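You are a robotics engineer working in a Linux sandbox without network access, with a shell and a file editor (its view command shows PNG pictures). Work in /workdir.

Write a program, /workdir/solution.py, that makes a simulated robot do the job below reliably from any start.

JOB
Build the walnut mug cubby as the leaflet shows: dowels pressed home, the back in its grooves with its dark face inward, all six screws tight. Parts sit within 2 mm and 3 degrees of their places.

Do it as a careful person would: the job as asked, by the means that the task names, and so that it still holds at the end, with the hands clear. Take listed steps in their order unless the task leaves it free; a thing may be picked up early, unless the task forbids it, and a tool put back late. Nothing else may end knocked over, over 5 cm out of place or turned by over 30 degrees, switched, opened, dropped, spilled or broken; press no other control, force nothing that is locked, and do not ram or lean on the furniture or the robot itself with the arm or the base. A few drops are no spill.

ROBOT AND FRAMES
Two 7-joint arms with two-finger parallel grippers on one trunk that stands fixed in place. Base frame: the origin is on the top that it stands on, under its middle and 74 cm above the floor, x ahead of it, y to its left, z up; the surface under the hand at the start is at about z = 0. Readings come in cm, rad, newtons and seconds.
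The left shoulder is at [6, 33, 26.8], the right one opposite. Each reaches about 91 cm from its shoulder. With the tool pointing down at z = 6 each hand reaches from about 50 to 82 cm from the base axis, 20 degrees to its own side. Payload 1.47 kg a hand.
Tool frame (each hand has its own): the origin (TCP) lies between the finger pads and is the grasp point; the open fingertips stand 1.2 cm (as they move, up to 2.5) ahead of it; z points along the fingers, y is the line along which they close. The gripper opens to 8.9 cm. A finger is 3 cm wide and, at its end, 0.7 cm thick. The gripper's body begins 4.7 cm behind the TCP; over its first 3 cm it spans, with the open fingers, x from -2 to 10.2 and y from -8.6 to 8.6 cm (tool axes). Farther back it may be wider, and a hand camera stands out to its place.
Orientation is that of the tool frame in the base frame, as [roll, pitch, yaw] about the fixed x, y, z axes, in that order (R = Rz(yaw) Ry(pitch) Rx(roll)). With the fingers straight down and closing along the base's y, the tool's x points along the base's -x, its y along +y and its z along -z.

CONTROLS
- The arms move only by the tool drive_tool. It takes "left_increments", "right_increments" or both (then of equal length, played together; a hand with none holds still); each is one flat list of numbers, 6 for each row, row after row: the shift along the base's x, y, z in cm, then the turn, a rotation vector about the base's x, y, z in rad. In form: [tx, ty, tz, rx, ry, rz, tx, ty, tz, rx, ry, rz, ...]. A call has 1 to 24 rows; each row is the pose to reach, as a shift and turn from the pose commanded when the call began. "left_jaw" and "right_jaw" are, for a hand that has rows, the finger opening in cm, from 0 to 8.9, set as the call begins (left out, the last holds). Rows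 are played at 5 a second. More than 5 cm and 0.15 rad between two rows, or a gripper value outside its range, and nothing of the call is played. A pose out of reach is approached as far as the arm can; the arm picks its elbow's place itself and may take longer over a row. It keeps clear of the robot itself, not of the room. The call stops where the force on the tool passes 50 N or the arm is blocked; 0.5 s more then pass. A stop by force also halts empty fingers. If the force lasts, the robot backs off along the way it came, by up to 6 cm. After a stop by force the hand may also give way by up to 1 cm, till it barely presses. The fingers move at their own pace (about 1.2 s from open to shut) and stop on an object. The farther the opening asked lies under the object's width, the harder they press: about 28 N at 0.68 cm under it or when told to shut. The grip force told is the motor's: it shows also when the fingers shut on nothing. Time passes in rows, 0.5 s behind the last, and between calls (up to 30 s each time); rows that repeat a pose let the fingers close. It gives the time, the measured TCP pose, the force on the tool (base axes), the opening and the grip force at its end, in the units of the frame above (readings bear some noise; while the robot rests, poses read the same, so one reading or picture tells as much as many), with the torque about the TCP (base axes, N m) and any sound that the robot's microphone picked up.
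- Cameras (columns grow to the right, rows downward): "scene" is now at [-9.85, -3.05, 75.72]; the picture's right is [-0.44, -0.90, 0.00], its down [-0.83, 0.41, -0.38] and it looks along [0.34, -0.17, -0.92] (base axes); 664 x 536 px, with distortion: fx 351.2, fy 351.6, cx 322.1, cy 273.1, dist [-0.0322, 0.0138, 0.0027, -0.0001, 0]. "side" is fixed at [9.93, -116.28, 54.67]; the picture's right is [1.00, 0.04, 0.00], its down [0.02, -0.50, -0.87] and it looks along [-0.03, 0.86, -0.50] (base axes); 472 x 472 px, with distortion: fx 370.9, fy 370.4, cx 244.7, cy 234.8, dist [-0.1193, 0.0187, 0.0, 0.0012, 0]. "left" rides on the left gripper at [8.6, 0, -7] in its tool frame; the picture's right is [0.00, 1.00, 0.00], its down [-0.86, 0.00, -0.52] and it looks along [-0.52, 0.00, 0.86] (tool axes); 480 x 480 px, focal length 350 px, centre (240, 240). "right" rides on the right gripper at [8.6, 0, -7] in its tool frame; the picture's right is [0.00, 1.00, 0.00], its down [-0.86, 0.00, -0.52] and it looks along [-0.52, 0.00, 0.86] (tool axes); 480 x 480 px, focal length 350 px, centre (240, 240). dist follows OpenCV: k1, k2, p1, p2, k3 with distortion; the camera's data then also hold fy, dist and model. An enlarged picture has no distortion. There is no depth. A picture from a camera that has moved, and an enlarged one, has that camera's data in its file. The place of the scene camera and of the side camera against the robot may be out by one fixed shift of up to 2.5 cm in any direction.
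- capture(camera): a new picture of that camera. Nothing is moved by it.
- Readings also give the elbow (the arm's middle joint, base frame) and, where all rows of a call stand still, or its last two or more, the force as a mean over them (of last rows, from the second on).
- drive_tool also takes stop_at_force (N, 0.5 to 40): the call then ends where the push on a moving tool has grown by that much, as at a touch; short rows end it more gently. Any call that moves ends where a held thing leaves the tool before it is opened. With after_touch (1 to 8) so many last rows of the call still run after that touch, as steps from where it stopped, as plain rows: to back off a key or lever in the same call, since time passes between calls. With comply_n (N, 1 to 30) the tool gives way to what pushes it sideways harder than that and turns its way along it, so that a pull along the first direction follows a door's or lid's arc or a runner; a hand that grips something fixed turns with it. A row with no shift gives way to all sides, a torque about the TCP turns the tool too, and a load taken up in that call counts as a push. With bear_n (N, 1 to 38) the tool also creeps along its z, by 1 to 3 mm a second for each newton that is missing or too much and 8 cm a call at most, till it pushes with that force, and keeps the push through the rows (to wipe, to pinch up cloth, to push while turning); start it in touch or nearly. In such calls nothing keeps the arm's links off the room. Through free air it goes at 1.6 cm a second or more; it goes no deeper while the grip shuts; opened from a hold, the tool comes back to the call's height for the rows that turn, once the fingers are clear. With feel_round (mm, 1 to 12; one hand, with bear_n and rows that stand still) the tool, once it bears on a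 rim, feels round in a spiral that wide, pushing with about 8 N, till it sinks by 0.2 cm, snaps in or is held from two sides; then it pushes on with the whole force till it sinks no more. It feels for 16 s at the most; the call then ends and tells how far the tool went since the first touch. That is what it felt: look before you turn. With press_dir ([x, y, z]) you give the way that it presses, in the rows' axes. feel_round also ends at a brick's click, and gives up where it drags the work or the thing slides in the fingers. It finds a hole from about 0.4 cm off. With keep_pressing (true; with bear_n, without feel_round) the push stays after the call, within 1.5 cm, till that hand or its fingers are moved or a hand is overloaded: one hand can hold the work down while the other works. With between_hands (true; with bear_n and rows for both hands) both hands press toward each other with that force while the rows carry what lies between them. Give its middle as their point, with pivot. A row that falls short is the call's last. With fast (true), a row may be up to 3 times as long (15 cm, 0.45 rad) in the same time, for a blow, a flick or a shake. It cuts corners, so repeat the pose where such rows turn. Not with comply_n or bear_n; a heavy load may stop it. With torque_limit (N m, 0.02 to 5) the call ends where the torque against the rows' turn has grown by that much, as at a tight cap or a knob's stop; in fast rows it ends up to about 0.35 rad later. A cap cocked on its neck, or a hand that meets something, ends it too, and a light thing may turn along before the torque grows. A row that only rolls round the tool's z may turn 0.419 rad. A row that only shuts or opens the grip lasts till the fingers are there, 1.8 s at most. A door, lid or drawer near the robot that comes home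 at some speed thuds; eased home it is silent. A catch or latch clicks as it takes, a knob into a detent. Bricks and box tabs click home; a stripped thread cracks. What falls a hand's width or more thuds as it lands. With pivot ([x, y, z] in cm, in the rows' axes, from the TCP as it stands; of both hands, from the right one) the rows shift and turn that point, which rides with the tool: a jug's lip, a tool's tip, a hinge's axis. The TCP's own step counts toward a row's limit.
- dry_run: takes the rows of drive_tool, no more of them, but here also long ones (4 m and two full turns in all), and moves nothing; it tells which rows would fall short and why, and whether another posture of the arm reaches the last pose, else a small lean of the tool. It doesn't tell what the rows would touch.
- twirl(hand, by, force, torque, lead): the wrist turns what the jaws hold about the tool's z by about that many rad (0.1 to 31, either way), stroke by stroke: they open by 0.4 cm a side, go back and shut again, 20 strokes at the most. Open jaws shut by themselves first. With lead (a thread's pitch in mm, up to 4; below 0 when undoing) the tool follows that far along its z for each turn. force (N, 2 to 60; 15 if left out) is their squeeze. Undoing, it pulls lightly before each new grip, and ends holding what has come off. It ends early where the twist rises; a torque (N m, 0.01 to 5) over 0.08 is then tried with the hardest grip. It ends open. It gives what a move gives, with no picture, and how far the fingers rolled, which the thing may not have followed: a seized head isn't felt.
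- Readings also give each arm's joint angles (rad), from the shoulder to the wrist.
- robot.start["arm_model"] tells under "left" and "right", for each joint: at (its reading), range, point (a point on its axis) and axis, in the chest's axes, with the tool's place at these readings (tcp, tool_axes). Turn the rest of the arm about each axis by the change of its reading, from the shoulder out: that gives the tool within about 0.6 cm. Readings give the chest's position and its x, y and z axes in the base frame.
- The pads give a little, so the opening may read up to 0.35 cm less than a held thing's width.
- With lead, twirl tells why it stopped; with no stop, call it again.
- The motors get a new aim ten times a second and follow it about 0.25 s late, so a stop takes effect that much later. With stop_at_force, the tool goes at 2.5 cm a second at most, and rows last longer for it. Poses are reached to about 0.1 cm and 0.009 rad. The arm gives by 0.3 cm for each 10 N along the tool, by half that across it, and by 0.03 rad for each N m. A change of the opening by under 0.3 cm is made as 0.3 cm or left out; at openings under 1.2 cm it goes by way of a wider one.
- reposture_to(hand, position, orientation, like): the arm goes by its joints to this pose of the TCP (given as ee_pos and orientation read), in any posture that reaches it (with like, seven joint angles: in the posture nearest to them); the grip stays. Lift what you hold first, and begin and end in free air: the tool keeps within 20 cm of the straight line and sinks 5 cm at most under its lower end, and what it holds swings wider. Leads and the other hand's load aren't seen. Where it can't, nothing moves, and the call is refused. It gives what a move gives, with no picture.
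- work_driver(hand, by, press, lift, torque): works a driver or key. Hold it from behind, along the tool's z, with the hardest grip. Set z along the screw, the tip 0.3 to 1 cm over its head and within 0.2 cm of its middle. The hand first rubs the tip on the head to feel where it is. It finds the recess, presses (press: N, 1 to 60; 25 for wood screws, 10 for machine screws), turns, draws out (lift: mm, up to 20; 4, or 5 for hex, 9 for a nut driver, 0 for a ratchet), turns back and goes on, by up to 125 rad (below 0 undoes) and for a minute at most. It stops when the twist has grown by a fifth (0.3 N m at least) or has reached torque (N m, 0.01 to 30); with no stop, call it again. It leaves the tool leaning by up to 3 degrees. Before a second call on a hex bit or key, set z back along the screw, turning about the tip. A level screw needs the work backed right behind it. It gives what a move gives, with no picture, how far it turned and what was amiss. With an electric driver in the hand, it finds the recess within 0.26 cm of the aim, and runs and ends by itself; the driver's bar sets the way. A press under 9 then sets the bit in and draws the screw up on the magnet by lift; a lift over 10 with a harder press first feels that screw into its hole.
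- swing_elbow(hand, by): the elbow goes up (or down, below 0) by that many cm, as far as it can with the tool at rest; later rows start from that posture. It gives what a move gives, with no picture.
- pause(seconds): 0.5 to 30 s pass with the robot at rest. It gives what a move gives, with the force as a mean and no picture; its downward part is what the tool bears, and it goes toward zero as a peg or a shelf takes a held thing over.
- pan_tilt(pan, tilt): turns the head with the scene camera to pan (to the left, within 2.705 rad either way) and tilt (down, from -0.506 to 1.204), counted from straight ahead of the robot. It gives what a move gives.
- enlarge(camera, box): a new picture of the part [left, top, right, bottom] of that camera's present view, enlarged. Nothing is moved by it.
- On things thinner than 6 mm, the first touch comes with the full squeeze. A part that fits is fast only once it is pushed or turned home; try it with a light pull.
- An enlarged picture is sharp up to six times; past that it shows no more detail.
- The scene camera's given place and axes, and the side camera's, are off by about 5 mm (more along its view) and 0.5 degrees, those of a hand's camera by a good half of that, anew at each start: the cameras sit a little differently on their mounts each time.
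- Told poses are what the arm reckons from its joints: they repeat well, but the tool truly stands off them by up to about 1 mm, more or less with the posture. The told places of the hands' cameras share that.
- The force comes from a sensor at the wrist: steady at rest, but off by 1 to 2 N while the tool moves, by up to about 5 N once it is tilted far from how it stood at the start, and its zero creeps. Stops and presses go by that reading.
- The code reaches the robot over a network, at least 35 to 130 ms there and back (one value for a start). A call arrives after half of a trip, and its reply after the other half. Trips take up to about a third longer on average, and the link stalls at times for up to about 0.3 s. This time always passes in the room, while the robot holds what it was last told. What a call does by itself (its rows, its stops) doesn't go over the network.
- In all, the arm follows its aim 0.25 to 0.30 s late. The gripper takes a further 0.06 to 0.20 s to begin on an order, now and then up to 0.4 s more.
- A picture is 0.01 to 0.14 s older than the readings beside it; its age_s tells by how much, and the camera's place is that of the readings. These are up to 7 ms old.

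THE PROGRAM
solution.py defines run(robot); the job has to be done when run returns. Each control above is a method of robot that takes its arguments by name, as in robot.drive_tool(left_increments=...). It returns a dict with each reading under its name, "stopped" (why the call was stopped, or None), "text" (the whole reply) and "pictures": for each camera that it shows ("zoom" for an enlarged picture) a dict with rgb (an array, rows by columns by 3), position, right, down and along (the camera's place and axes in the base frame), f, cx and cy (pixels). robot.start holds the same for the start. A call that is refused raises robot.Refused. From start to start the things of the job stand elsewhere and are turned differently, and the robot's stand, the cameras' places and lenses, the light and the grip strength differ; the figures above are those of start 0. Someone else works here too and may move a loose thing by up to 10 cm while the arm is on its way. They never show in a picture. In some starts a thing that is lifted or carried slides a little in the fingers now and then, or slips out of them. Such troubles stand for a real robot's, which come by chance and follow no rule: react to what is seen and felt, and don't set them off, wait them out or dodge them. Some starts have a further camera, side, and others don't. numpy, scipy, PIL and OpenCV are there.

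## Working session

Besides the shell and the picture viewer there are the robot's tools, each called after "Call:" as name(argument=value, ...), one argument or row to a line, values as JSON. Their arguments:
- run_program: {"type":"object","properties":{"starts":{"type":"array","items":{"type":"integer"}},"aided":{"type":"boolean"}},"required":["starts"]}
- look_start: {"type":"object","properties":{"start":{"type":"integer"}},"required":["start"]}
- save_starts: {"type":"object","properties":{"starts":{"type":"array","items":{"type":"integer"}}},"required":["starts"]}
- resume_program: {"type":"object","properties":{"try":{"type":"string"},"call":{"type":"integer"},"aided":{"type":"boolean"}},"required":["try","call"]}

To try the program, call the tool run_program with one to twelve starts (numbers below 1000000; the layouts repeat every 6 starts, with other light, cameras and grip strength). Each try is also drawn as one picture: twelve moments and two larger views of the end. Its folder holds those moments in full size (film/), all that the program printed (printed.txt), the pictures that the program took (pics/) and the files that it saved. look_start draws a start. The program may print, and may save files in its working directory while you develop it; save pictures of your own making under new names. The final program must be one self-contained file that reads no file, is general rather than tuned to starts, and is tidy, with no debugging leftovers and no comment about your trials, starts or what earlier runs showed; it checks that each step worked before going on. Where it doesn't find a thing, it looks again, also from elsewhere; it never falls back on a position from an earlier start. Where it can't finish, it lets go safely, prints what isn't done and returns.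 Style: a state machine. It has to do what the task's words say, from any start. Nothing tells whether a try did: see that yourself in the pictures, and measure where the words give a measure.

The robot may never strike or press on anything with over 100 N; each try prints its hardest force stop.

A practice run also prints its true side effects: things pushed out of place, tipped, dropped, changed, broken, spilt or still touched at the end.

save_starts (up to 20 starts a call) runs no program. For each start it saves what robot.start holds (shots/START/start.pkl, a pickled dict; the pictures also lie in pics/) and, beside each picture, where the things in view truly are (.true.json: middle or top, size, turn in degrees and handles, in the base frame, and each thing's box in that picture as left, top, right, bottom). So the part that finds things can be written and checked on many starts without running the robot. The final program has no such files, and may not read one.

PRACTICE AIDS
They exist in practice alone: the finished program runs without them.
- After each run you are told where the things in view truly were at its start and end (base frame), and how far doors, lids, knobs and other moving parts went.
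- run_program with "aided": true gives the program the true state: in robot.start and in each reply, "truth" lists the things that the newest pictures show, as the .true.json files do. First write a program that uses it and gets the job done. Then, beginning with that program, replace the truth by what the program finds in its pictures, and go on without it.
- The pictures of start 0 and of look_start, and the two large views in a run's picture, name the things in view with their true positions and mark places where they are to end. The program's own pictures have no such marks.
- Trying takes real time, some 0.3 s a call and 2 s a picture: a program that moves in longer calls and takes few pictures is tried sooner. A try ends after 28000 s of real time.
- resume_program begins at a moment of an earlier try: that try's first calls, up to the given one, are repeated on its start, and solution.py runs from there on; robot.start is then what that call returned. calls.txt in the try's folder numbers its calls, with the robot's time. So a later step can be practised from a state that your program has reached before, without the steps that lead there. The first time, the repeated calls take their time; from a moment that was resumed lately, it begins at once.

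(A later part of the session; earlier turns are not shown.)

```bash
cd /workdir/dev; cat a_core.py
```

```text
"""Builds the walnut mug cubby: dowels, sides, divider, back, top and six screws, in the leaflet's order.

Lengths are in cm, angles in rad, forces in N. A pose is a 4 x 4 matrix in the base frame.
"""
from collections import Counter

import cv2
import numpy as np
from scipy import ndimage
from scipy.optimize import least_squares

X, Y, Z = np.eye(3)
rad = np.radians


class Trouble(Exception):
    """A step did not work out."""


class Lost(Trouble):
    """A thing has left the fingers."""


# ---------------------------------------------------------------- poses

def unit(v):
    v = np.asarray(v, float)
    return v / np.linalg.norm(v)


def turn(vector):
    return cv2.Rodrigues(np.array(vector, float))[0]


def turn_vector(R):
    skew = np.array([R[2, 1] - R[1, 2], R[0, 2] - R[2, 0], R[1, 0] - R[0, 1]]) / 2
    sine, cosine = np.linalg.norm(skew), (np.trace(R) - 1) / 2
    if sine < 1e-4:
        return skew if cosine > 0 else cv2.Rodrigues(np.array(R, float))[0].ravel()
    return skew / sine * np.arctan2(sine, cosine)


def nearest_rotation(M):
    U, _, V = np.linalg.svd(M)
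    return U @ V


def pose(point=(0, 0, 0), R=np.eye(3)):
    T = np.eye(4)
    T[:3, :3], T[:3, 3] = R, point
    return T


def flat(x, y, yaw, z=0.0):
    return pose((x, y, z), turn(yaw * Z))


def yaw_of(T):
    return np.arctan2(T[1, 0], T[0, 0])


def wrap(angle):
    return (angle + np.pi) % (2 * np.pi) - np.pi


def inverse(T):
    return pose(-T[:3, :3].T @ T[:3, 3], T[:3, :3].T)


def apply(T, points):
    return np.asarray(points, float) @ T[:3, :3].T + T[:3, 3]


def shifted(T, by):
    return pose(T[:3, 3] + by, T[:3, :3])


def drawn_back(T, by):
    """A tool pose moved back along its fingers."""
    return T @ pose((0, 0, -by))


def turned(T, vector, about):
    R = turn(vector)
    return pose(about + R @ (T[:3, 3] - about), R @ T[:3, :3])


def aimed(point, along, camera_side):
    """The tool pose at a point, with the fingers along one direction and the camera toward another."""
    z = unit(along)
    x = unit(np.asarray(camera_side, float) - z * (z @ camera_side))
    return pose(point, np.c_[x, np.cross(z, x), z])


def viewpoint(eye, target, up):
    """The tool pose that has its camera at the eye, looking at the target, with `up` at the top of the picture."""
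    along = unit(np.asarray(target, float) - eye)
    down = -unit(np.asarray(up, float) - along * (along @ up))
    return pose(eye, np.c_[np.cross(down, along), down, along]) @ inverse(MOUNT)


def difference(A, B):
    """The shift and the turn, in base axes, that take pose A to pose B."""
    return np.r_[B[:3, 3] - A[:3, 3], turn_vector(B[:3, :3] @ A[:3, :3].T)]


def moved(T, step):
    return pose(T[:3, 3] + step[:3], turn(step[3:]) @ T[:3, :3])


def between(A, B, shift, angle):
    """Evenly spaced poses after A up to B, at most this far apart."""
    step = difference(A, B)
    count = int(max(1, np.ceil(np.linalg.norm(step[:3]) / shift), np.ceil(np.linalg.norm(step[3:]) / angle)))
    return [moved(A, step * (i + 1) / count) for i in range(count)]


def from_angles(point, angles):
    return pose(point, turn(angles[2] * Z) @ turn(angles[1] * Y) @ turn(angles[0] * X))


def to_angles(T):
    yaw = yaw_of(T)
    R = turn(-yaw * Z) @ T[:3, :3]
    return [float(np.arctan2(-R[1, 2], R[1, 1])), float(np.arctan2(-R[2, 0], R[0, 0])), float(yaw)]


def floats(values):
    return [float(v) for v in np.ravel(values)]


# ---------------------------------------------------------------- the robot's shape

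MOUNT = pose((8.6, 0.0, -6.95), nearest_rotation(np.array([[0, 1, 0], [-.856, 0, -.517], [-.517, 0, .856]]).T))
FRAME, FOCAL = 480, 350
TIP = 2.55
WIDE_OPEN = 8.9
MAST = [(pose((0, 0, 3.5)), (5, 5, 3.5)), (pose((0, 0, 8.5)), (4, 2.8, 1.5)), (pose((-1, 0, 10.4)), (8.4, 2.7, 0.8)),
        (pose((-4.5, 0, 43), turn(-0.185 * Y)), (2.2, 2.2, 34))]
WALL = [(pose((79, 0, 50)), (10, 200, 100))]


def hand_balls(opening):
    """Balls (x, y, z, radius in the tool frame) that cover the gripper and its camera."""
    balls = [(0, 0, -15, 4.2), (-4, 0, -10.3, 2.6), (9.6, 0, -8.5, 2.1), (6.3, 0, -11, 1.5)]
    for s in (-1, 1):
        finger = s * (opening / 2 + 0.6)
        balls += [(0.4, 2.2 * s, -7.6, 3.3), (0.2, 1.2 * s, -11.5, 3.9), (0, s * (4.2 + 0.4 * opening), -5.3, 1.5),
                  (0, finger, -1.8, 1.6), (0, finger, 1.0, 1.6)]
    return np.array(balls, float)


def box_balls(T, half, spacing=2.5):
    """Balls that fill a board or a bar."""
    radius = min(half)
    axes = [np.linspace(radius - h, h - radius, int(np.ceil(2 * (h - radius) / spacing)) + 1) for h in half]
    points = np.stack(np.meshgrid(*axes), -1).reshape(-1, 3)
    return np.c_[apply(T, points), np.full(len(points), radius + 0.2)]


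def box_distance(points, T, half):
    outside = np.abs((points - T[:3, 3]) @ T[:3, :3]) - half
    return np.linalg.norm(np.maximum(outside, 0), axis=-1) + np.minimum(outside.max(-1), 0)


def ball_gap(points, radii, other_points, other_radii):
    apart = np.linalg.norm(points[..., :, None, :] - other_points[..., None, :, :], axis=-1)
    return (apart - radii[:, None] - other_radii).min((-1, -2))


class Arm:
    """Kinematics of one arm, for many postures at once."""

    def __init__(self, model, chest):
        self.zero = np.array(model["at"])
        self.low, self.high = np.array(model["range"]).T
        self.points = apply(chest, model["point"])
        self.axes = np.array([unit(a) for a in model["axis"]]) @ chest[:3, :3].T
        self.tool = chest @ pose(model["tcp"], nearest_rotation(np.array(model["tool_axes"]).T))
        self.skew = np.array([np.cross(np.eye(3), a) for a in self.axes])
        self.shoulder = self.points[0]
        shoulder, _, upper, elbow, wrist, _, flange = self.points
        fore = wrist + self.axes[4] * ((elbow - wrist) @ self.axes[4])
        along = self.tool[:3, 2]
        balls = [(0, shoulder * (1, 1, f), 5.5) for f in (0.1, 0.35, 0.6, 0.8)]
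        balls += [(0, shoulder + s * self.axes[1], 6.0) for s in (-4.5, 4.5)]
        balls += [(1, shoulder + f * (upper - shoulder), 5.8) for f in (0.3, 0.55, 0.8)]
        self.root = len(balls)
        balls += [(2, elbow + s * self.axes[3], 5.8) for s in (-4.5, 4.5)]
        balls += [(4, fore + f * (wrist - fore), 5.3) for f in (0, 0.2, 0.4, 0.6, 0.8)]
        self.outer = len(balls)
        balls += [(4, wrist + s * self.axes[5], 5.0) for s in (-3, 3)]
        balls += [(5, flange - d * along, 4.3) for d in (12, 8, 4)]
        self.ball_links, self.ball_points, self.ball_radii = (np.array(v) for v in zip(*balls))

    def links(self, Q):
        R, t = np.tile(np.eye(3), (len(Q), 1, 1)), np.zeros((len(Q), 3))
        turns, shifts = [], []
        for point, K, change in zip(self.points, self.skew, (Q - self.zero).T):
            pivot = R @ point + t
            R = R @ (np.eye(3) + np.sin(change)[:, None, None] * K + (1 - np.cos(change))[:, None, None] * (K @ K))
            t = pivot - R @ point
            turns.append(R)
            shifts.append(t)
        return np.stack(turns, 1), np.stack(shifts, 1)

    def forward(self, q):
        R, t = self.links(np.array([q]))
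        return pose(t[0, -1], R[0, -1]) @ self.tool

    def balls(self, Q, on_tool):
        R, t = self.links(np.atleast_2d(Q))
        arm = np.einsum("nbij,bj->nbi", R[:, self.ball_links], self.ball_points) + t[:, self.ball_links]
        hand = np.einsum("nij,bj->nbi", R[:, -1], apply(self.tool, on_tool[:, :3])) + t[:, -1, None]
        return np.concatenate([arm, hand], 1), np.r_[self.ball_radii, on_tool[:, 3]]

    def room(self, Q):
        """How far each posture stays from the joints' limits; the elbow may come closer to its own."""
        return (np.minimum(Q - self.low, self.high - Q) + (0, 0, 0, 0.17, 0, 0, 0)).min(1)

    def solve(self, T, Q, steps, free=np.ones(7)):
        """Moves the postures Q toward the pose T; also tells which of them get there."""
        Q = np.array(Q, float)
        for _ in range(steps):
            R, t = self.links(Q)
            tcp, axes = R[:, -1] @ self.tool[:3, 3] + t[:, -1], R[:, -1] @ self.tool[:3, :3]
            twist = np.cross(axes.transpose(0, 2, 1), T[:3, :3].T).sum(1) / 2
            error = np.c_[(T[:3, 3] - tcp) / 30, twist]
            A = np.einsum("nkij,kj->nki", R, self.axes)
            P = np.einsum("nkij,kj->nki", R, self.points) + t
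            J = np.concatenate([np.cross(A, tcp[:, None] - P) / 30, A], 2) * free[:, None]
            move = (J @ np.linalg.solve(J.transpose(0, 2, 1) @ J + 1e-3 * np.eye(6), error[..., None]))[..., 0]
            move *= np.minimum(1, 0.5 / (np.abs(move).max(1) + 1e-9))[:, None]
            Q = np.clip(Q + move, self.low + 0.03, self.high - 0.03)
        upright = np.einsum("nij,ij->n", axes, T[:3, :3]) > 2
        return Q, upright & (np.linalg.norm(error, axis=1) < 2e-3)

    def postures(self, T):
        """Distinct postures that reach the pose T with the elbow up and the wrist bent the usual way."""
        rng = np.random.default_rng(0)
        seeds = rng.uniform([-1.8, -0.9, 0, 1.2, -2.6, 0.5, -2.8], [1.8, 0.8, 0, 2.8, 2.6, 2.4, 2.8], (70, 7))
        seeds[:, 2] = np.resize([0, 0, 0, 0.4, -0.4], len(seeds))
        Q, good = self.solve(T, seeds, 30, np.array([1, 1, 0, 1, 1, 1, 1.0]))
        found = []
        for q in Q[good & (Q[:, 5] > 0.2) & (Q[:, 3] > 0.6) & (np.abs(Q[:, 0]) < 2.3)]:
            if all(np.abs(q - other).max() > 0.1 for other in found):
                found.append(q)
        return np.array(found).reshape(-1, 7)


class Hand:
    """One arm with its gripper and camera: it plans its ways and makes the robot's calls."""

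    def __init__(self, cell, name):
        start = cell.robot.start
        chest = pose(start["chest position"], nearest_rotation(np.array(start["chest axes"]).T))
        self.cell, self.name = cell, name
        self.arm = Arm(cell.arm_model[name], chest)
        self.base = self.arm.shoulder * (1, 1, 0)
        self.side = np.sign(self.base[1])
        self.held, self.load = None, np.zeros((0, 4))
        self.camera_error, self.table_colour = np.eye(4), np.ones(3)
        self.rng = np.random.default_rng(1)
        self.aim = self.T

    def reading(self, key):
        return np.array(self.cell.reply[f"{self.name}_{key}"], float)

    @property
    def T(self):
        return from_angles(self.reading("ee_pos"), self.reading("orientation"))

    @property
    def q(self):
        return self.reading("joint angles")

    @property
    def opening(self):
        return float(self.reading("opening"))

    @property
    def force(self):
        return self.reading("wrist_force")

    @property
    def other(self):
        return next(hand for hand in self.cell.hands if hand is not self)

    def carry(self, T=None, half=None):
        """Notes the box, in the tool frame, that the hand holds; without one, that it holds nothing."""
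        self.held, self.load = (None, np.zeros((0, 4))) if T is None else ((T, half), box_balls(T, half))

    def outline(self, Q):
        return self.arm.balls(Q, np.r_[hand_balls(self.opening), self.load])

    # planning

    def clearance(self, Q, touching=False):
        """The least gap to anything for each posture; with touching, the fingers and the load don't count."""
        arm = self.arm
        points, radii = self.outline(Q)
        body = len(arm.ball_radii) + len(hand_balls(0))
        if touching:
            keep = np.r_[np.ones(len(arm.ball_radii), bool), hand_balls(0)[:, 2] < -7]
            points, radii = points[:, :body][:, keep], radii[:body][keep]
        moving, moving_radii = points[:, 6:], radii[6:]
        gap = (moving[..., 2] - moving_radii).min(1)
        for T, half in self.cell.obstacles():
            gap = np.minimum(gap, (box_distance(moving, T, half) - moving_radii).min(1))
        other, other_radii = self.other.outline(self.other.q)
        if touching:
            other, other_radii = other[:, :body], other_radii[:body]
        gap = np.minimum(gap, ball_gap(moving, moving_radii, other, other_radii))
        root = slice(0, arm.root)
        gap = np.minimum(gap, ball_gap(points[:, arm.outer:], radii[arm.outer:], points[:, root], radii[root]) + 1)
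        if len(radii) > body:
            fore = slice(arm.root, arm.outer + 2)
            gap = np.minimum(gap, ball_gap(points[:, body:], radii[body:], points[:, fore], radii[fore]))
        return gap

    def rate(self, poses):
        """The best posture for the first pose from which straight moves reach the others, and its cost."""
        arm = self.arm
        Q = arm.postures(poses[0])
        if not len(Q):
            return None, np.inf
        cost = 2.5 * np.abs(Q[:, 2]) + 0.1 * np.abs(Q - self.q).sum(1) + 2 * np.maximum(np.abs(Q[:, 1]) - 1.2, 0)
        gap, room, now = self.clearance(Q), arm.room(Q), Q
        cost[gap < 0.2] = np.inf
        for A, B in zip(poses, poses[1:]):
            for T in between(A, B, 4.0, 0.2):
                now, good = arm.solve(T, now, 6)
                near = self.clearance(now, touching=True)
                cost[~good | (near < -0.3)] = np.inf
                gap, room = np.minimum(gap, near + 1), np.minimum(room, arm.room(now))
        cost += 0.5 * np.maximum(2.5 - gap, 0) + 8 * np.maximum(0.25 - room, 0)
        best = int(np.argmin(cost))
        return Q[best], cost[best]

    def choose(self, options, good_enough=0.9):
        """The index of the best of some pose sequences; earlier ones are preferred."""
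        costs = []
        for poses in options:
            costs.append(self.rate(poses)[1] + 0.1 * len(costs))
            if costs[-1] < good_enough:
                break
        if not np.isfinite(min(costs)):
            raise Trouble(f"the {self.name} hand can't reach its place")
        return int(np.argmin(costs))

    def path(self, goal):
        """Postures from the present one to the goal with free straight ways between them."""
        start, arm = self.q, self.arm
        ends = np.array([start, goal])
        end_gaps = self.clearance(ends)

        def free(a, b, margin):
            Q = np.linspace(a, b, int(np.abs(b - a).max() / 0.04) + 2)
            from_ends = np.abs(Q[:, None] - ends).max(2)
            need = np.minimum(margin, (end_gaps - 0.15 + 6 * np.maximum(from_ends - 0.05, 0)).min(1))
            return all((self.clearance(Q[k::3]) >= need[k::3]).all() for k in range(min(3, len(Q))))

        def raised(q, height):
            T = arm.forward(q)
            if T[2, 3] > height - 2:
                return []
            Q, good = arm.solve(shifted(T, (height - T[2, 3]) * Z), [q], 25)
            return [Q[0]] if good[0] and Q[0, 5] > 0.2 else []

        for margin in (4.0, 2.5):
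            for height in (0, 16, 28, 38, 50):
                way = [start, *raised(start, height), *raised(goal, height), goal]
                if all(free(a, b, margin) for a, b in zip(way, way[1:])):
                    if len(way) > 2 and free(way[0], way[2], margin):
                        del way[1]
                    return way
        return self.wander(start, goal, lambda a, b: free(a, b, 2.5))

    def wander(self, start, goal, free):
        """Grows a tree of postures from either end until they meet, and shortens the way through them."""
        trees = [[(start, None)], [(goal, None)]]
        for k in range(700):
            spread = (0.3 + k / 400) * np.array([1, .7, .1, 1, .6, .6, .8])
            sample = start + self.rng.random() * (goal - start) + self.rng.normal(size=7) * spread
            sample, tips = np.clip(sample, self.arm.low + 0.1, self.arm.high - 0.1), []
            sample[5] = max(sample[5], 0.4)
            for tree in trees:
                node = min(tree, key=lambda n: np.linalg.norm(n[0] - sample))
                reach = np.linalg.norm(sample - node[0])
                if free(node[0], sample):
                    tree.append((sample, node))
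                    tips.append(tree[-1])
                elif reach > 0.35 and free(node[0], part := node[0] + (sample - node[0]) * 0.35 / reach):
                    tree.append((part, node))
            if len(tips) == 2:
                break
        else:
            raise Trouble(f"the {self.name} hand finds no free way")
        halves = [[], []]
        for half, node in zip(halves, tips):
            while node is not None:
                half.append(node[0])
                node = node[1]
        way = halves[0][::-1] + halves[1][1:]
        for _ in range(40):
            i = self.rng.integers(1, len(way) - 1)
            middle = way[i] + self.rng.uniform(0.2, 0.6) * ((way[i - 1] + way[i + 1]) / 2 - way[i])
            if len(way) > 3 and free(way[i - 1], way[i + 1]):
                del way[i]
            elif free(way[i - 1], middle) and free(middle, way[i + 1]):
                way[i] = middle
        return way

    # moving

    def travel(self, T, *then):
        """Goes through free air to T, in a posture from which straight moves reach the further poses."""
        goal, cost = self.rate([T, *then])
        if not np.isfinite(cost):
            raise Trouble(f"the {self.name} hand can't reach its place")
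        self.take_posture(goal)

    def take_posture(self, goal):
        for _ in range(4):
            way = self.path(np.array(goal))
            if all(self.sweep(q) for q in way[1:]):
                return
        raise Trouble(f"the {self.name} hand doesn't get to its place")

    def sweep(self, goal):
        """Leads the tool along the way on which all joints turn evenly to this posture."""
        pace, swing = (3.0, 0.11) if len(self.load) else (4.5, 0.14)
        poses = [self.arm.forward(q) for q in np.linspace(self.q, goal, 31)]
        steps = np.array([difference(A, B) for A, B in zip(poses, poses[1:])])
        effort = np.maximum(np.linalg.norm(steps[:, :3], axis=1) / pace, np.linalg.norm(steps[:, 3:], axis=1) / swing)
        effort = np.r_[0, np.cumsum(effort + 1e-6)]
        marks = np.interp(np.linspace(0, effort[-1], int(1.05 * effort[-1]) + 2)[1:], effort, np.linspace(0, 1, 31))
        stopped = self.follow([self.arm.forward(self.q + f * (goal - self.q)) for f in marks], 4.9, 0.149)
        if stopped and self.cell.reply["stopped"] and "force" in stopped:
            raise Trouble(f"the {self.name} hand met something on its way")
        if not stopped and self.strays_from(goal):
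            self.reposture(goal)
        return not stopped and not self.strays_from(goal)

    def strays_from(self, posture):
        here, there = self.outline([self.q, posture])[0]
        return np.linalg.norm(here - there, axis=1).max() > 8 or np.abs(self.q - posture)[3:].max() > 0.6

    def reposture(self, q):
        T = self.arm.forward(q)
        try:
            self.cell.call("reposture_to", hand=self.name, position=floats(T[:3, 3]), orientation=to_angles(T),
                           like=floats(q))
            self.aim = self.T
        except self.cell.robot.Refused:
            pass

    def drive(self, poses, **options):
        """One call of drive_tool through these poses; gives the reason why it fell short, or None."""
        options[f"{self.name}_increments"] = floats([difference(self.aim, T) for T in poses])
        stopped = self.cell.call("drive_tool", **options)["stopped"]
        off, free = difference(self.T, poses[-1]), "bear_n" not in options and np.linalg.norm(self.force) < 15
        if not stopped and free and (np.linalg.norm(off[:3]) > 1.5 or np.linalg.norm(off[3:]) > 0.1):
            stopped = "out of reach"
        self.aim = self.T if stopped or "bear_n" in options else poses[-1]
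        return stopped

    def follow(self, poses, pace=3.0, swing=0.1, **options):
        """Goes straight from pose to pose, at most `pace` cm and `swing` rad a row."""
        rows = [T for A, B in zip([self.aim, *poses], poses) for T in between(A, B, pace, swing)]
        for batch in np.array_split(rows, (len(rows) + 23) // 24):
            stopped = self.drive(batch, **options)
            if stopped:
                return stopped
        return None

    def line(self, T, pace=3.0, swing=0.1):
        """Goes straight to T through free air and makes up for what it falls short."""
        stopped = self.follow([T], pace, swing)
        for _ in range(2):
            off = difference(self.T, T)
            if stopped or (np.linalg.norm(off[:3]) < 0.13 and np.linalg.norm(off[3:]) < 0.012):
                break
            self.aim = self.T
            stopped = self.follow([T], pace, swing)
        if stopped:
            raise Trouble(f"the {self.name} hand was stopped: {stopped}")

    def touch(self, T, force, pace=0.5):
        """Goes straight toward T; tells whether something stopped it before."""
        return bool(self.follow([T], pace, 0.03, stop_at_force=force))

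    def wiggle(self, T, sway):
        """Goes slowly to T while swaying to and fro."""
        step = difference(self.aim, T)
        self.drive([shifted(moved(self.aim, step * k / 24), np.sin(k * np.pi / 3) * sway) for k in range(1, 25)])

    def bear(self, force, direction, seconds=2.0, **options):
        return self.drive([self.aim] * min(24, int(5 * seconds)), bear_n=force, press_dir=floats(direction), **options)

    def jaw(self, opening):
        self.drive([self.aim], **{f"{self.name}_jaw": float(opening)})

    def grasp(self, width):
        """Shuts the fingers; tells whether they hold something of this width."""
        self.jaw(0)
        return max(width - 0.36, 0.4 * width) < self.opening < width + 0.2

    def release(self, opening):
        self.carry()
        self.jaw(opening)

    def rise(self, by, pace=3.0):
        self.line(shifted(self.aim, by * Z), pace)

    def look(self, points=None, border=1.5):
        """A picture of this hand's camera; with points, of the part that holds them, enlarged."""
        self.cell.call("pause", seconds=0.5)
        if points is not None:
            in_camera = apply(inverse(self.T @ MOUNT), np.reshape(points, (-1, 3)))
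            depth = np.maximum(in_camera[:, 2:], 1)
            pixels, reach = FRAME / 2 + FOCAL * in_camera[:, :2] / depth, FOCAL * border / depth
            low, high = np.clip([(pixels - reach).min(0), (pixels + reach).max(0)], 0, FRAME)
            size = max((high - low).max(), FRAME / 6)
            if size < 0.8 * FRAME:
                corner = np.clip((low + high - size) / 2, 0, FRAME - size)
                box = [int(v) for v in (*corner, *(corner + size))]
                return self.view(self.cell.call("enlarge", camera=self.name, box=box)["pictures"]["zoom"])
        return self.view(self.cell.call("capture", camera=self.name)["pictures"][self.name])

    def view(self, picture):
        return View(picture, self.camera_error, self.table_colour, self.opening)

    def tool_in(self, view):
        """This hand's pose when a picture was just taken; its own camera tells that most exactly."""
        return view.tool if np.linalg.norm((view.tool - self.T)[:3, 3]) < 1 else self.T


class Cell:
    """The robot with both hands, and the boxes that they must keep clear of."""

    def __init__(self, robot):
        self.robot, self.reply = robot, robot.start
        self.arm_model = robot.start["arm_model"]
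        self.boxes = {"mast": MAST, "wall": WALL}
        self.hands = [Hand(self, "left"), Hand(self, "right")]

    def call(self, name, **arguments):
        reply = getattr(self.robot, name)(**arguments)
        if "left_ee_pos" in reply:
            self.reply = reply
        for hand in self.hands:
            if hand.held and hand.opening < 0.8 * min(hand.held[1]):
                hand.carry()
                hand.aim = hand.T
                raise Lost(f"what the {hand.name} hand held has slipped out")
        return reply

    def obstacles(self):
        return [(T, np.array(half)) for boxes in self.boxes.values() for T, half in boxes]
```

```bash
cd /workdir/dev; cat kit.py c_table.py
```

```text
# ---------------------------------------------------------------- the kit
# The cubby's frame lies under the middle of its bottom: x toward its back, y to the left, z up.
# A part's frame lies in its middle, with the axes that it has in the finished cubby.

THICK, HEIGHT = 1.6, 18.3
UPPER = THICK + HEIGHT
HALF = {"bottom": (7.5, 17, 0.8), "left side": (7.5, 0.8, 9.15), "right side": (7.5, 0.8, 9.15),
        "divider": (6.85, 0.8, 9.15), "back": (0.15, 15.9, 9.65), "top": (7.5, 17, 0.8)}
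PLACE = {"bottom": (0, 0, 0.8), "left side": (0, 16.2, 10.75), "right side": (0, -16.2, 10.75),
         "divider": (-0.65, 0, 10.75), "back": (6.57, 0, 10.75), "top": (0, 0, 20.7)}
HOLES = {part: [(x, PLACE[part][1], THICK) for x in (-4.8, 3.5)] for part in ("left side", "right side", "divider")}

# The rack's frame: x along its boards, y across them, z up from the table.
SLOT = {"back": -11.15, "right side": -6.0, "divider": -0.5, "left side": 5.0, "top": 11.0}
RACK_FLOOR = 0.8


def in_rack(part, slot=None):
    """The pose of a part in the rack's frame."""
    axes = {"back": np.c_[Y, -X, Z], "top": np.c_[Z, -X, -Y]}.get(part, np.c_[Z, -Y, X])
    return pose((0, SLOT[slot or part], RACK_FLOOR + (np.abs(axes) @ HALF[part])[2]), axes)


RACK_BASE = [(pose((0, 0, 0.4)), (7, 14.5, 0.4))] + [(pose((x, 0, 2)), (1.5, 14.5, 2)) for x in (-5.5, 5.5)]
STAND = (pose((0, 0, 1.55)), (3, 9, 1.55))
BLOCK = (pose((0, 0, 3.5)), (3.5, 9.5, 3.5))
DRIVER = (pose((0, 0, 15.9)), (2.1, 2.1, 6.7))
LEAFLET = [(x, y, z) for x, z in ((-9.65, 0), (9.65, 0), (0, 26.5)) for y in (-21, 21)]
LEAFLET_STEPS = [(pose((0, 0, z + 3.3)), (9.65 * (1 - z / 26.5), 21, 3.3)) for z in (0, 6.6, 13.2, 19.9)]
STAND_PINS = (pose((0, 0, 3.8)), (1.9, 7.9, 0.7))
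BLOCK_TOOLS = (pose((0, 0, 13.3)), (2, 6.5, 6.5))
HOLE_RADIUS = 0.39
PINS = [(x, y) for x in (-1.5, 1.5) for y in (-7.5, -4.5, -1.5, 1.5, 4.5, 7.5)]
SCREW_HEAD, DOWEL_TOP = 3.95, 4.5
DOWEL, DOWEL_HOME, DOWEL_HALF = 3.0, 3.5, (0.4, 0.4, 1.5)

# The tool's pose from a dowel's middle: it leans, so that the arm also reaches the holes near its own base.
DOWEL_GRIP = aimed((0, 0, 0.5), turn(rad(15) * Y) @ -Z, X) @ pose((-0.6, 0, -TIP))

# The tool's poses from a board's frame: in the rack, at the dowel end, and at the upper end.
RACK_GRIP = {"left side": aimed((6.5, 0, 1.5), -X, Z), "right side": aimed((8.1, 0, 1.5), -X, Z),
             "divider": aimed((6.3, 0, 1.5), -X, Z), "back": aimed((0, 0, 8.3), -Z, -Y), "top": aimed((6.2, 0, 0), -X, -Y)}
FOOT_GRIP = aimed((-1, 0, -7.65), Z, -X)
HEAD_GRIP = aimed((0.3, 0, 7.6), -Z, X)
TOP_SPREAD = (0.5, 0.1, 0.5, 0.03, 0.05, 0.02)

# Postures, high over the table, by which the wrist that holds the top turns round without its weight twisting it.
WRIST_TURN = [(0.9, -0.5, 0, 1.3, 0.2, 2.2, 2.4), (1.5, -0.4, 0, 1.5, -0.5, 1.8, -0.4),
              (1.4, -0.3, 0, 1.6, -1.8, 1.0, -0.1), (0.9, -0.4, 0, 1.9, -2.5, 1.1, 0.4)]

DRIVER_TOP, DRIVER_TIP = 22.6, 0.6
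DRIVER_GRIP = aimed((0, 0, DRIVER_TOP - 3.3), -Z, X)
SCREW, HEAD_RADIUS, TOP = 3.5, 0.4, UPPER + THICK
SCREW_HOLES = [(x, y, TOP) for y in (16.2, -16.2, 0) for x in (-4.8, 3.5)]
PICKED_UP = SCREW_HEAD + 1.75

# As seen by the hand's camera: from the end of the driver's bar to its bit, and that end's shift for each cm of slide.
BAR_TO_BIT, BAR_SHIFT = (0.004, -0.077), -0.0168


# ---------------------------------------------------------------- the things on the table

class Table:
    """What is known of the things on the table, and the ways to look for them.

    The main hand is the one before which the kit lies; the other one is the far hand."""

    def __init__(self, robot):
        self.cell = Cell(robot)
        self.main, self.far = self.cell.hands
        self.place = {}
        self.racked, self.built, self.filled = list(SLOT), ["bottom"], []

    def shapes(self, thing):
        """The boxes that a thing consists of, in its own frame."""
        if thing == "rack":
            return RACK_BASE + [(in_rack(part), HALF[part]) for part in self.racked]
        if thing == "cubby":
            return [(pose(PLACE[part]), HALF[part]) for part in self.built]
        return {"stand": [STAND], "block": [BLOCK], "driver": [DRIVER], "leaflet": LEAFLET_STEPS}[thing]

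    def boxes(self, *things):
        return [(self.place[thing] @ T, half) for thing in things if thing in self.place for T, half in self.shapes(thing)]

    def loads(self):
        return [(hand.T @ hand.held[0], hand.held[1]) for hand in self.cell.hands if hand.held]

    def hiders(self, *but):
        return self.boxes(*(thing for thing in self.place if thing not in ("leaflet", *but)))

    def note(self, thing, T=None):
        """Keeps where a thing stands, for the arms to stay clear of it."""
        self.place[thing] = T = self.place[thing] if T is None else T
        extra = {"stand": [STAND_PINS], "block": [BLOCK_TOOLS]}.get(thing, [])
        self.cell.boxes[thing] = self.boxes(thing) + [(T @ B, half) for B, half in extra]

    def add_part(self, part):
        self.built.append(part)
        self.note("cubby")

    def search(self, thing, views, near=None, within=13.0):
        """Looks for a thing's shape in the views, all over the table or near a point; tells whether it is there."""
        colour, low, high, yaws, spacing, least = SEARCH[thing]
        if near is not None:
            low, high = near[:2] - within, near[:2] + within
        solids = [LEAFLET] if thing == "leaflet" else [corners(*box) for box in self.shapes(thing)]
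        hiders = self.boxes(*(other for other in ("rack", "driver") if other != thing)) + self.loads()
        hiders += self.boxes("block") if thing == "stand" else []
        T, score = Silhouettes(views, colour, solids, hiders).find(low, high, rad(yaws), spacing)
        log("search", thing, T, score)
        if score > least:
            self.note(thing, T)
        return score > least

    def sightings(self, thing, view, camera=None):
        """A thing's outline, and the cubby's free holes; the numbers are its shift and turn on the table."""
        T, hiders = self.place[thing], self.hiders(thing) + self.loads()
        holes = SCREW_HOLES if "top" in self.built else [hole for part in HOLES for hole in HOLES[part]]
        holes = [hole for hole in holes if hole not in self.filled and thing == "cubby"]
        return [Sighting(view, lambda n: T @ flat(*n[:3]), self.shapes(thing), hiders, rings, camera=camera)
                for rings in [None] + [ring_outline(holes, HOLE_RADIUS)] * bool(holes)]

    def track(self, thing, view):
        """Makes a thing's place exact; tells whether it stands about where it stood."""
        fit = Fit(self.sightings(thing, view), (0.5, 0.5, 0.03), 1.0)
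        share = fit.share(0.25 if thing == "rack" else 0.1)
        log("track", thing, fit.numbers * (1, 1, 57.3), "share", share, fit.supports, "doubt", fit.doubt)
        if share < 0.6 or fit.doubt[:2].max() > 0.12:
            return False
        self.note(thing, self.place[thing] @ flat(*fit.numbers))
        return True

    def find(self, thing):
        """Looks for a thing from high above, from several places if need be."""
        hand, middle = self.main, self.place[thing][:3, 3]
        for offset in ((0, 0), (8, 8), (8, -8)):
            eye = np.r_[np.array([max(middle[0], 26), middle[1]]) + offset, 52]
            hand.travel(viewpoint(eye, middle, X))
            view = hand.look()
            if self.track(thing, view) or (self.search(thing, [view], middle) and self.track(thing, view)):
                return view
        raise Trouble(f"the {thing} is not to be seen")

    def find_driver(self):
        """Finds the middle and the turn of the driver's square upper end, from straight above."""
        hand = self.main
        for _ in range(4):
            T = self.place["driver"]
            hand.travel(viewpoint(T[:3, 3] + 50 * Z, T[:3, 3], X))
            view = hand.look(apply(T, (0, 0, DRIVER_TOP)), 6)
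            patches = cv2.findContours(is_yellow(view).astype(np.uint8), cv2.RETR_EXTERNAL, cv2.CHAIN_APPROX_NONE)[0]
            outline = max(patches, key=cv2.contourArea, default=np.zeros((1, 1, 2)))[:, 0] + 0.5
            middle, size, angle = cv2.minAreaRect(view.at_height(outline, DRIVER_TOP - 0.5)[:, :2].astype(np.float32))
            log("driver", middle, size, angle)
            if np.abs(np.subtract(size, 4.2)).max() < 0.35:
                self.note("driver", flat(*middle, yaw_of(T) + wrap(4 * (rad(angle) - yaw_of(T))) / 4))
                return
            if not self.search("driver", [hand.look()], T[:3, 3]):
                break
        raise Trouble("the driver is not to be seen")

    def approach(self, thing, options, above):
        """Takes the main hand over the best of some poses in a thing's frame and looks; gives that pose and the view."""
        hand = self.main
        for _ in range(4):
            targets = [self.place[thing] @ option for option in options]
            best = hand.choose([[drawn_back(T, above), T] for T in targets])
            hand.travel(drawn_back(targets[best], above), targets[best])
            view = hand.look()
            if not self.track(thing, view):
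                self.find(thing)
            elif np.linalg.norm((self.place[thing] @ options[best] - targets[best])[:3, 3]) < 1.2:
                return self.place[thing] @ options[best], view
        raise Trouble(f"the {thing} doesn't keep its place")

    def outward(self, thing, point, count):
        """Headings in a thing's frame, those first that point away from the main arm's base."""
        away = np.array(point[:2]) - apply(inverse(self.place[thing]), self.main.base)[:2]
        return sorted(np.arange(count) * 2 * np.pi / count, key=lambda h: -away @ (np.cos(h), np.sin(h)))

    def watch(self, hand, target, eyes):
        """Takes a hand's camera to one of some eyes, with their upward sides; y counts toward the main arm's side."""
        T = self.place["cubby"] @ np.diag((1, self.main.side, 1, 1))
        options = [viewpoint(apply(T, eye), apply(T, target), T[:3, :3] @ up) for eye, up in eyes]
        hand.travel(options[hand.choose([[option] for option in options])])

    def park(self, hand):
        hand.travel(aimed(hand.base + (24, 8 * hand.side, 48), -Z, X))

    def building_site(self):
        """Where both arms can work on the cubby and nothing stands in its way."""
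        side, others = self.main.side, self.boxes("rack", "block", "stand", "leaflet")
        rim = np.array([(x, y, 1) for x in np.linspace(-7.5, 7.5, 5) for y in np.linspace(-17, 17, 9)])

        def cost(T):
            gap = min(box_distance(apply(T, rim), B, half).min() for B, half in others)
            return np.hypot(T[0, 3] - 28.5, (T[1, 3] - 24 * side) / 1.5) + 2 * max(3.8 - gap, 0)

        return min((flat(x, y * side, rad(4) * side) for x in np.arange(25, 30, 0.5) for y in range(19, 30)), key=cost)

    def locate_in_rack(self, part, view):
        """The pose of one board in the rack, where it has some play."""
        rack, slot = self.place["rack"], pose((0, SLOT[part], 2))
        others = [(rack @ B, half) for B, half in RACK_BASE + [(in_rack(p), HALF[p]) for p in self.racked if p != part]]
        board = Sighting(view, lambda n: rack @ slot @ moved(np.eye(4), n[:6]) @ inverse(slot) @ in_rack(part),
                         [(np.eye(4), HALF[part])], others + self.boxes("cubby"))
        fit = Fit([board], (0.5, 0.15, 0.05, 0.015, 0.002, 0.015), 1.0)
        log("in rack", part, fit.numbers, fit.support, fit.share(0.1), fit.doubt)
        return board.place(fit.numbers)

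    def measure_held(self, holder, views):
        """Finds how a board lies in a hand, which these views show."""
        (T, half), tool = holder.held, holder.tool_in(views[0])
        sightings = [Sighting(view, lambda n: tool @ moved(np.eye(4), n[:6]) @ T, [(np.eye(4), half)], self.hiders())
                     for view in views]
        for reach, slide in ((2.0, 0.4), (3.5, 1.5)):
            fit = Fit(sightings, (slide, 0.15, slide, 0.015, 0.08, 0.008), reach)
            share = fit.share(0.08)
            log("held", holder.name, fit.numbers, "share", share, fit.support, "doubt", fit.doubt)
            if share > 0.75 or (share > 0.6 and slide > 1):
                holder.carry(moved(np.eye(4), fit.numbers) @ T, half)
                return
        raise Trouble(f"the board isn't seen in the {holder.name} hand")

    def measure_over(self, holder, spread, reach, cubby_spread=(0.2, 0.2, 0.006)):
        """The other hand's camera sees how a board lies in the holder's fingers; gives its pose in the cubby's frame."""
        T, tool, (B, half), view = self.place["cubby"], holder.T, holder.held, holder.other.look()
        gripper = [(tool @ pose((0, 0, -3)), (1.7, 2.3, 5.7)), (tool @ pose((0, 0, -12)), (6, 6, 8))]
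        mount = np.repeat((0.3, 0.006), 3) * (1 if holder is self.main else 0.1)

        def camera(n):
            return view.T @ moved(np.eye(4), n[9:15])

        board = Sighting(view, lambda n: tool @ moved(np.eye(4), n[:6]) @ B, [(np.eye(4), half)],
                         self.hiders("driver") + gripper, camera=camera)
        cubby = Sighting(view, lambda n: T @ flat(*n[6:9]), self.shapes("cubby"),
                         self.hiders("cubby", "driver") + self.loads() + gripper, camera=camera)
        fit = Fit([board, cubby], (*spread, *cubby_spread, *mount), reach)
        relative = inverse(cubby.place(fit.numbers)) @ board.place(fit.numbers)
        log("over", fit.numbers[:9], fit.supports, cubby.expected, relative, fit.doubt[:9])
        if fit.supports[0] < 0.5 or (fit.supports[1] < 0.5 and cubby.expected > 20 and cubby_spread[0] > 0.01):
            raise Trouble("the board isn't seen over the cubby")
        holder.carry(moved(np.eye(4), fit.numbers[:6]) @ B, half)
        self.note("cubby", cubby.place(fit.numbers))
        return relative

    def measure_laid_top(self):
        """The shift and turn by which the loose top lies off the uprights, as seen from behind and from one end."""
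        T, views = self.place["cubby"], []
        for eyes in ([((22, 10, 45), X)], [((0, 25, 48), Y), ((4, 25, 48), X)]):
            self.watch(self.main, (0, 0, 15), eyes)
            views.append(self.main.look())
        *frame, top = self.shapes("cubby")
        sightings = [Sighting(view, place, boxes, self.hiders("cubby") + [(T @ B, half) for B, half in rest])
                     for view in views for place, boxes, rest in ((lambda n: T @ flat(*n[:3]), frame, [top]),
                                                                  (lambda n: T @ flat(*n[:3]) @ flat(*n[3:6]), [top], frame))]
        fit = Fit(sightings, (0.3, 0.3, 0.01, 0.5, 0.5, 0.02), 1.5)
        log("laid top", fit.numbers, fit.supports, fit.doubt)
        if fit.share(0.15) < 0.6:
            raise Trouble("the top isn't seen on the cubby")
        self.note("cubby", T @ flat(*fit.numbers[:3]))
        return fit.numbers[3:]
```

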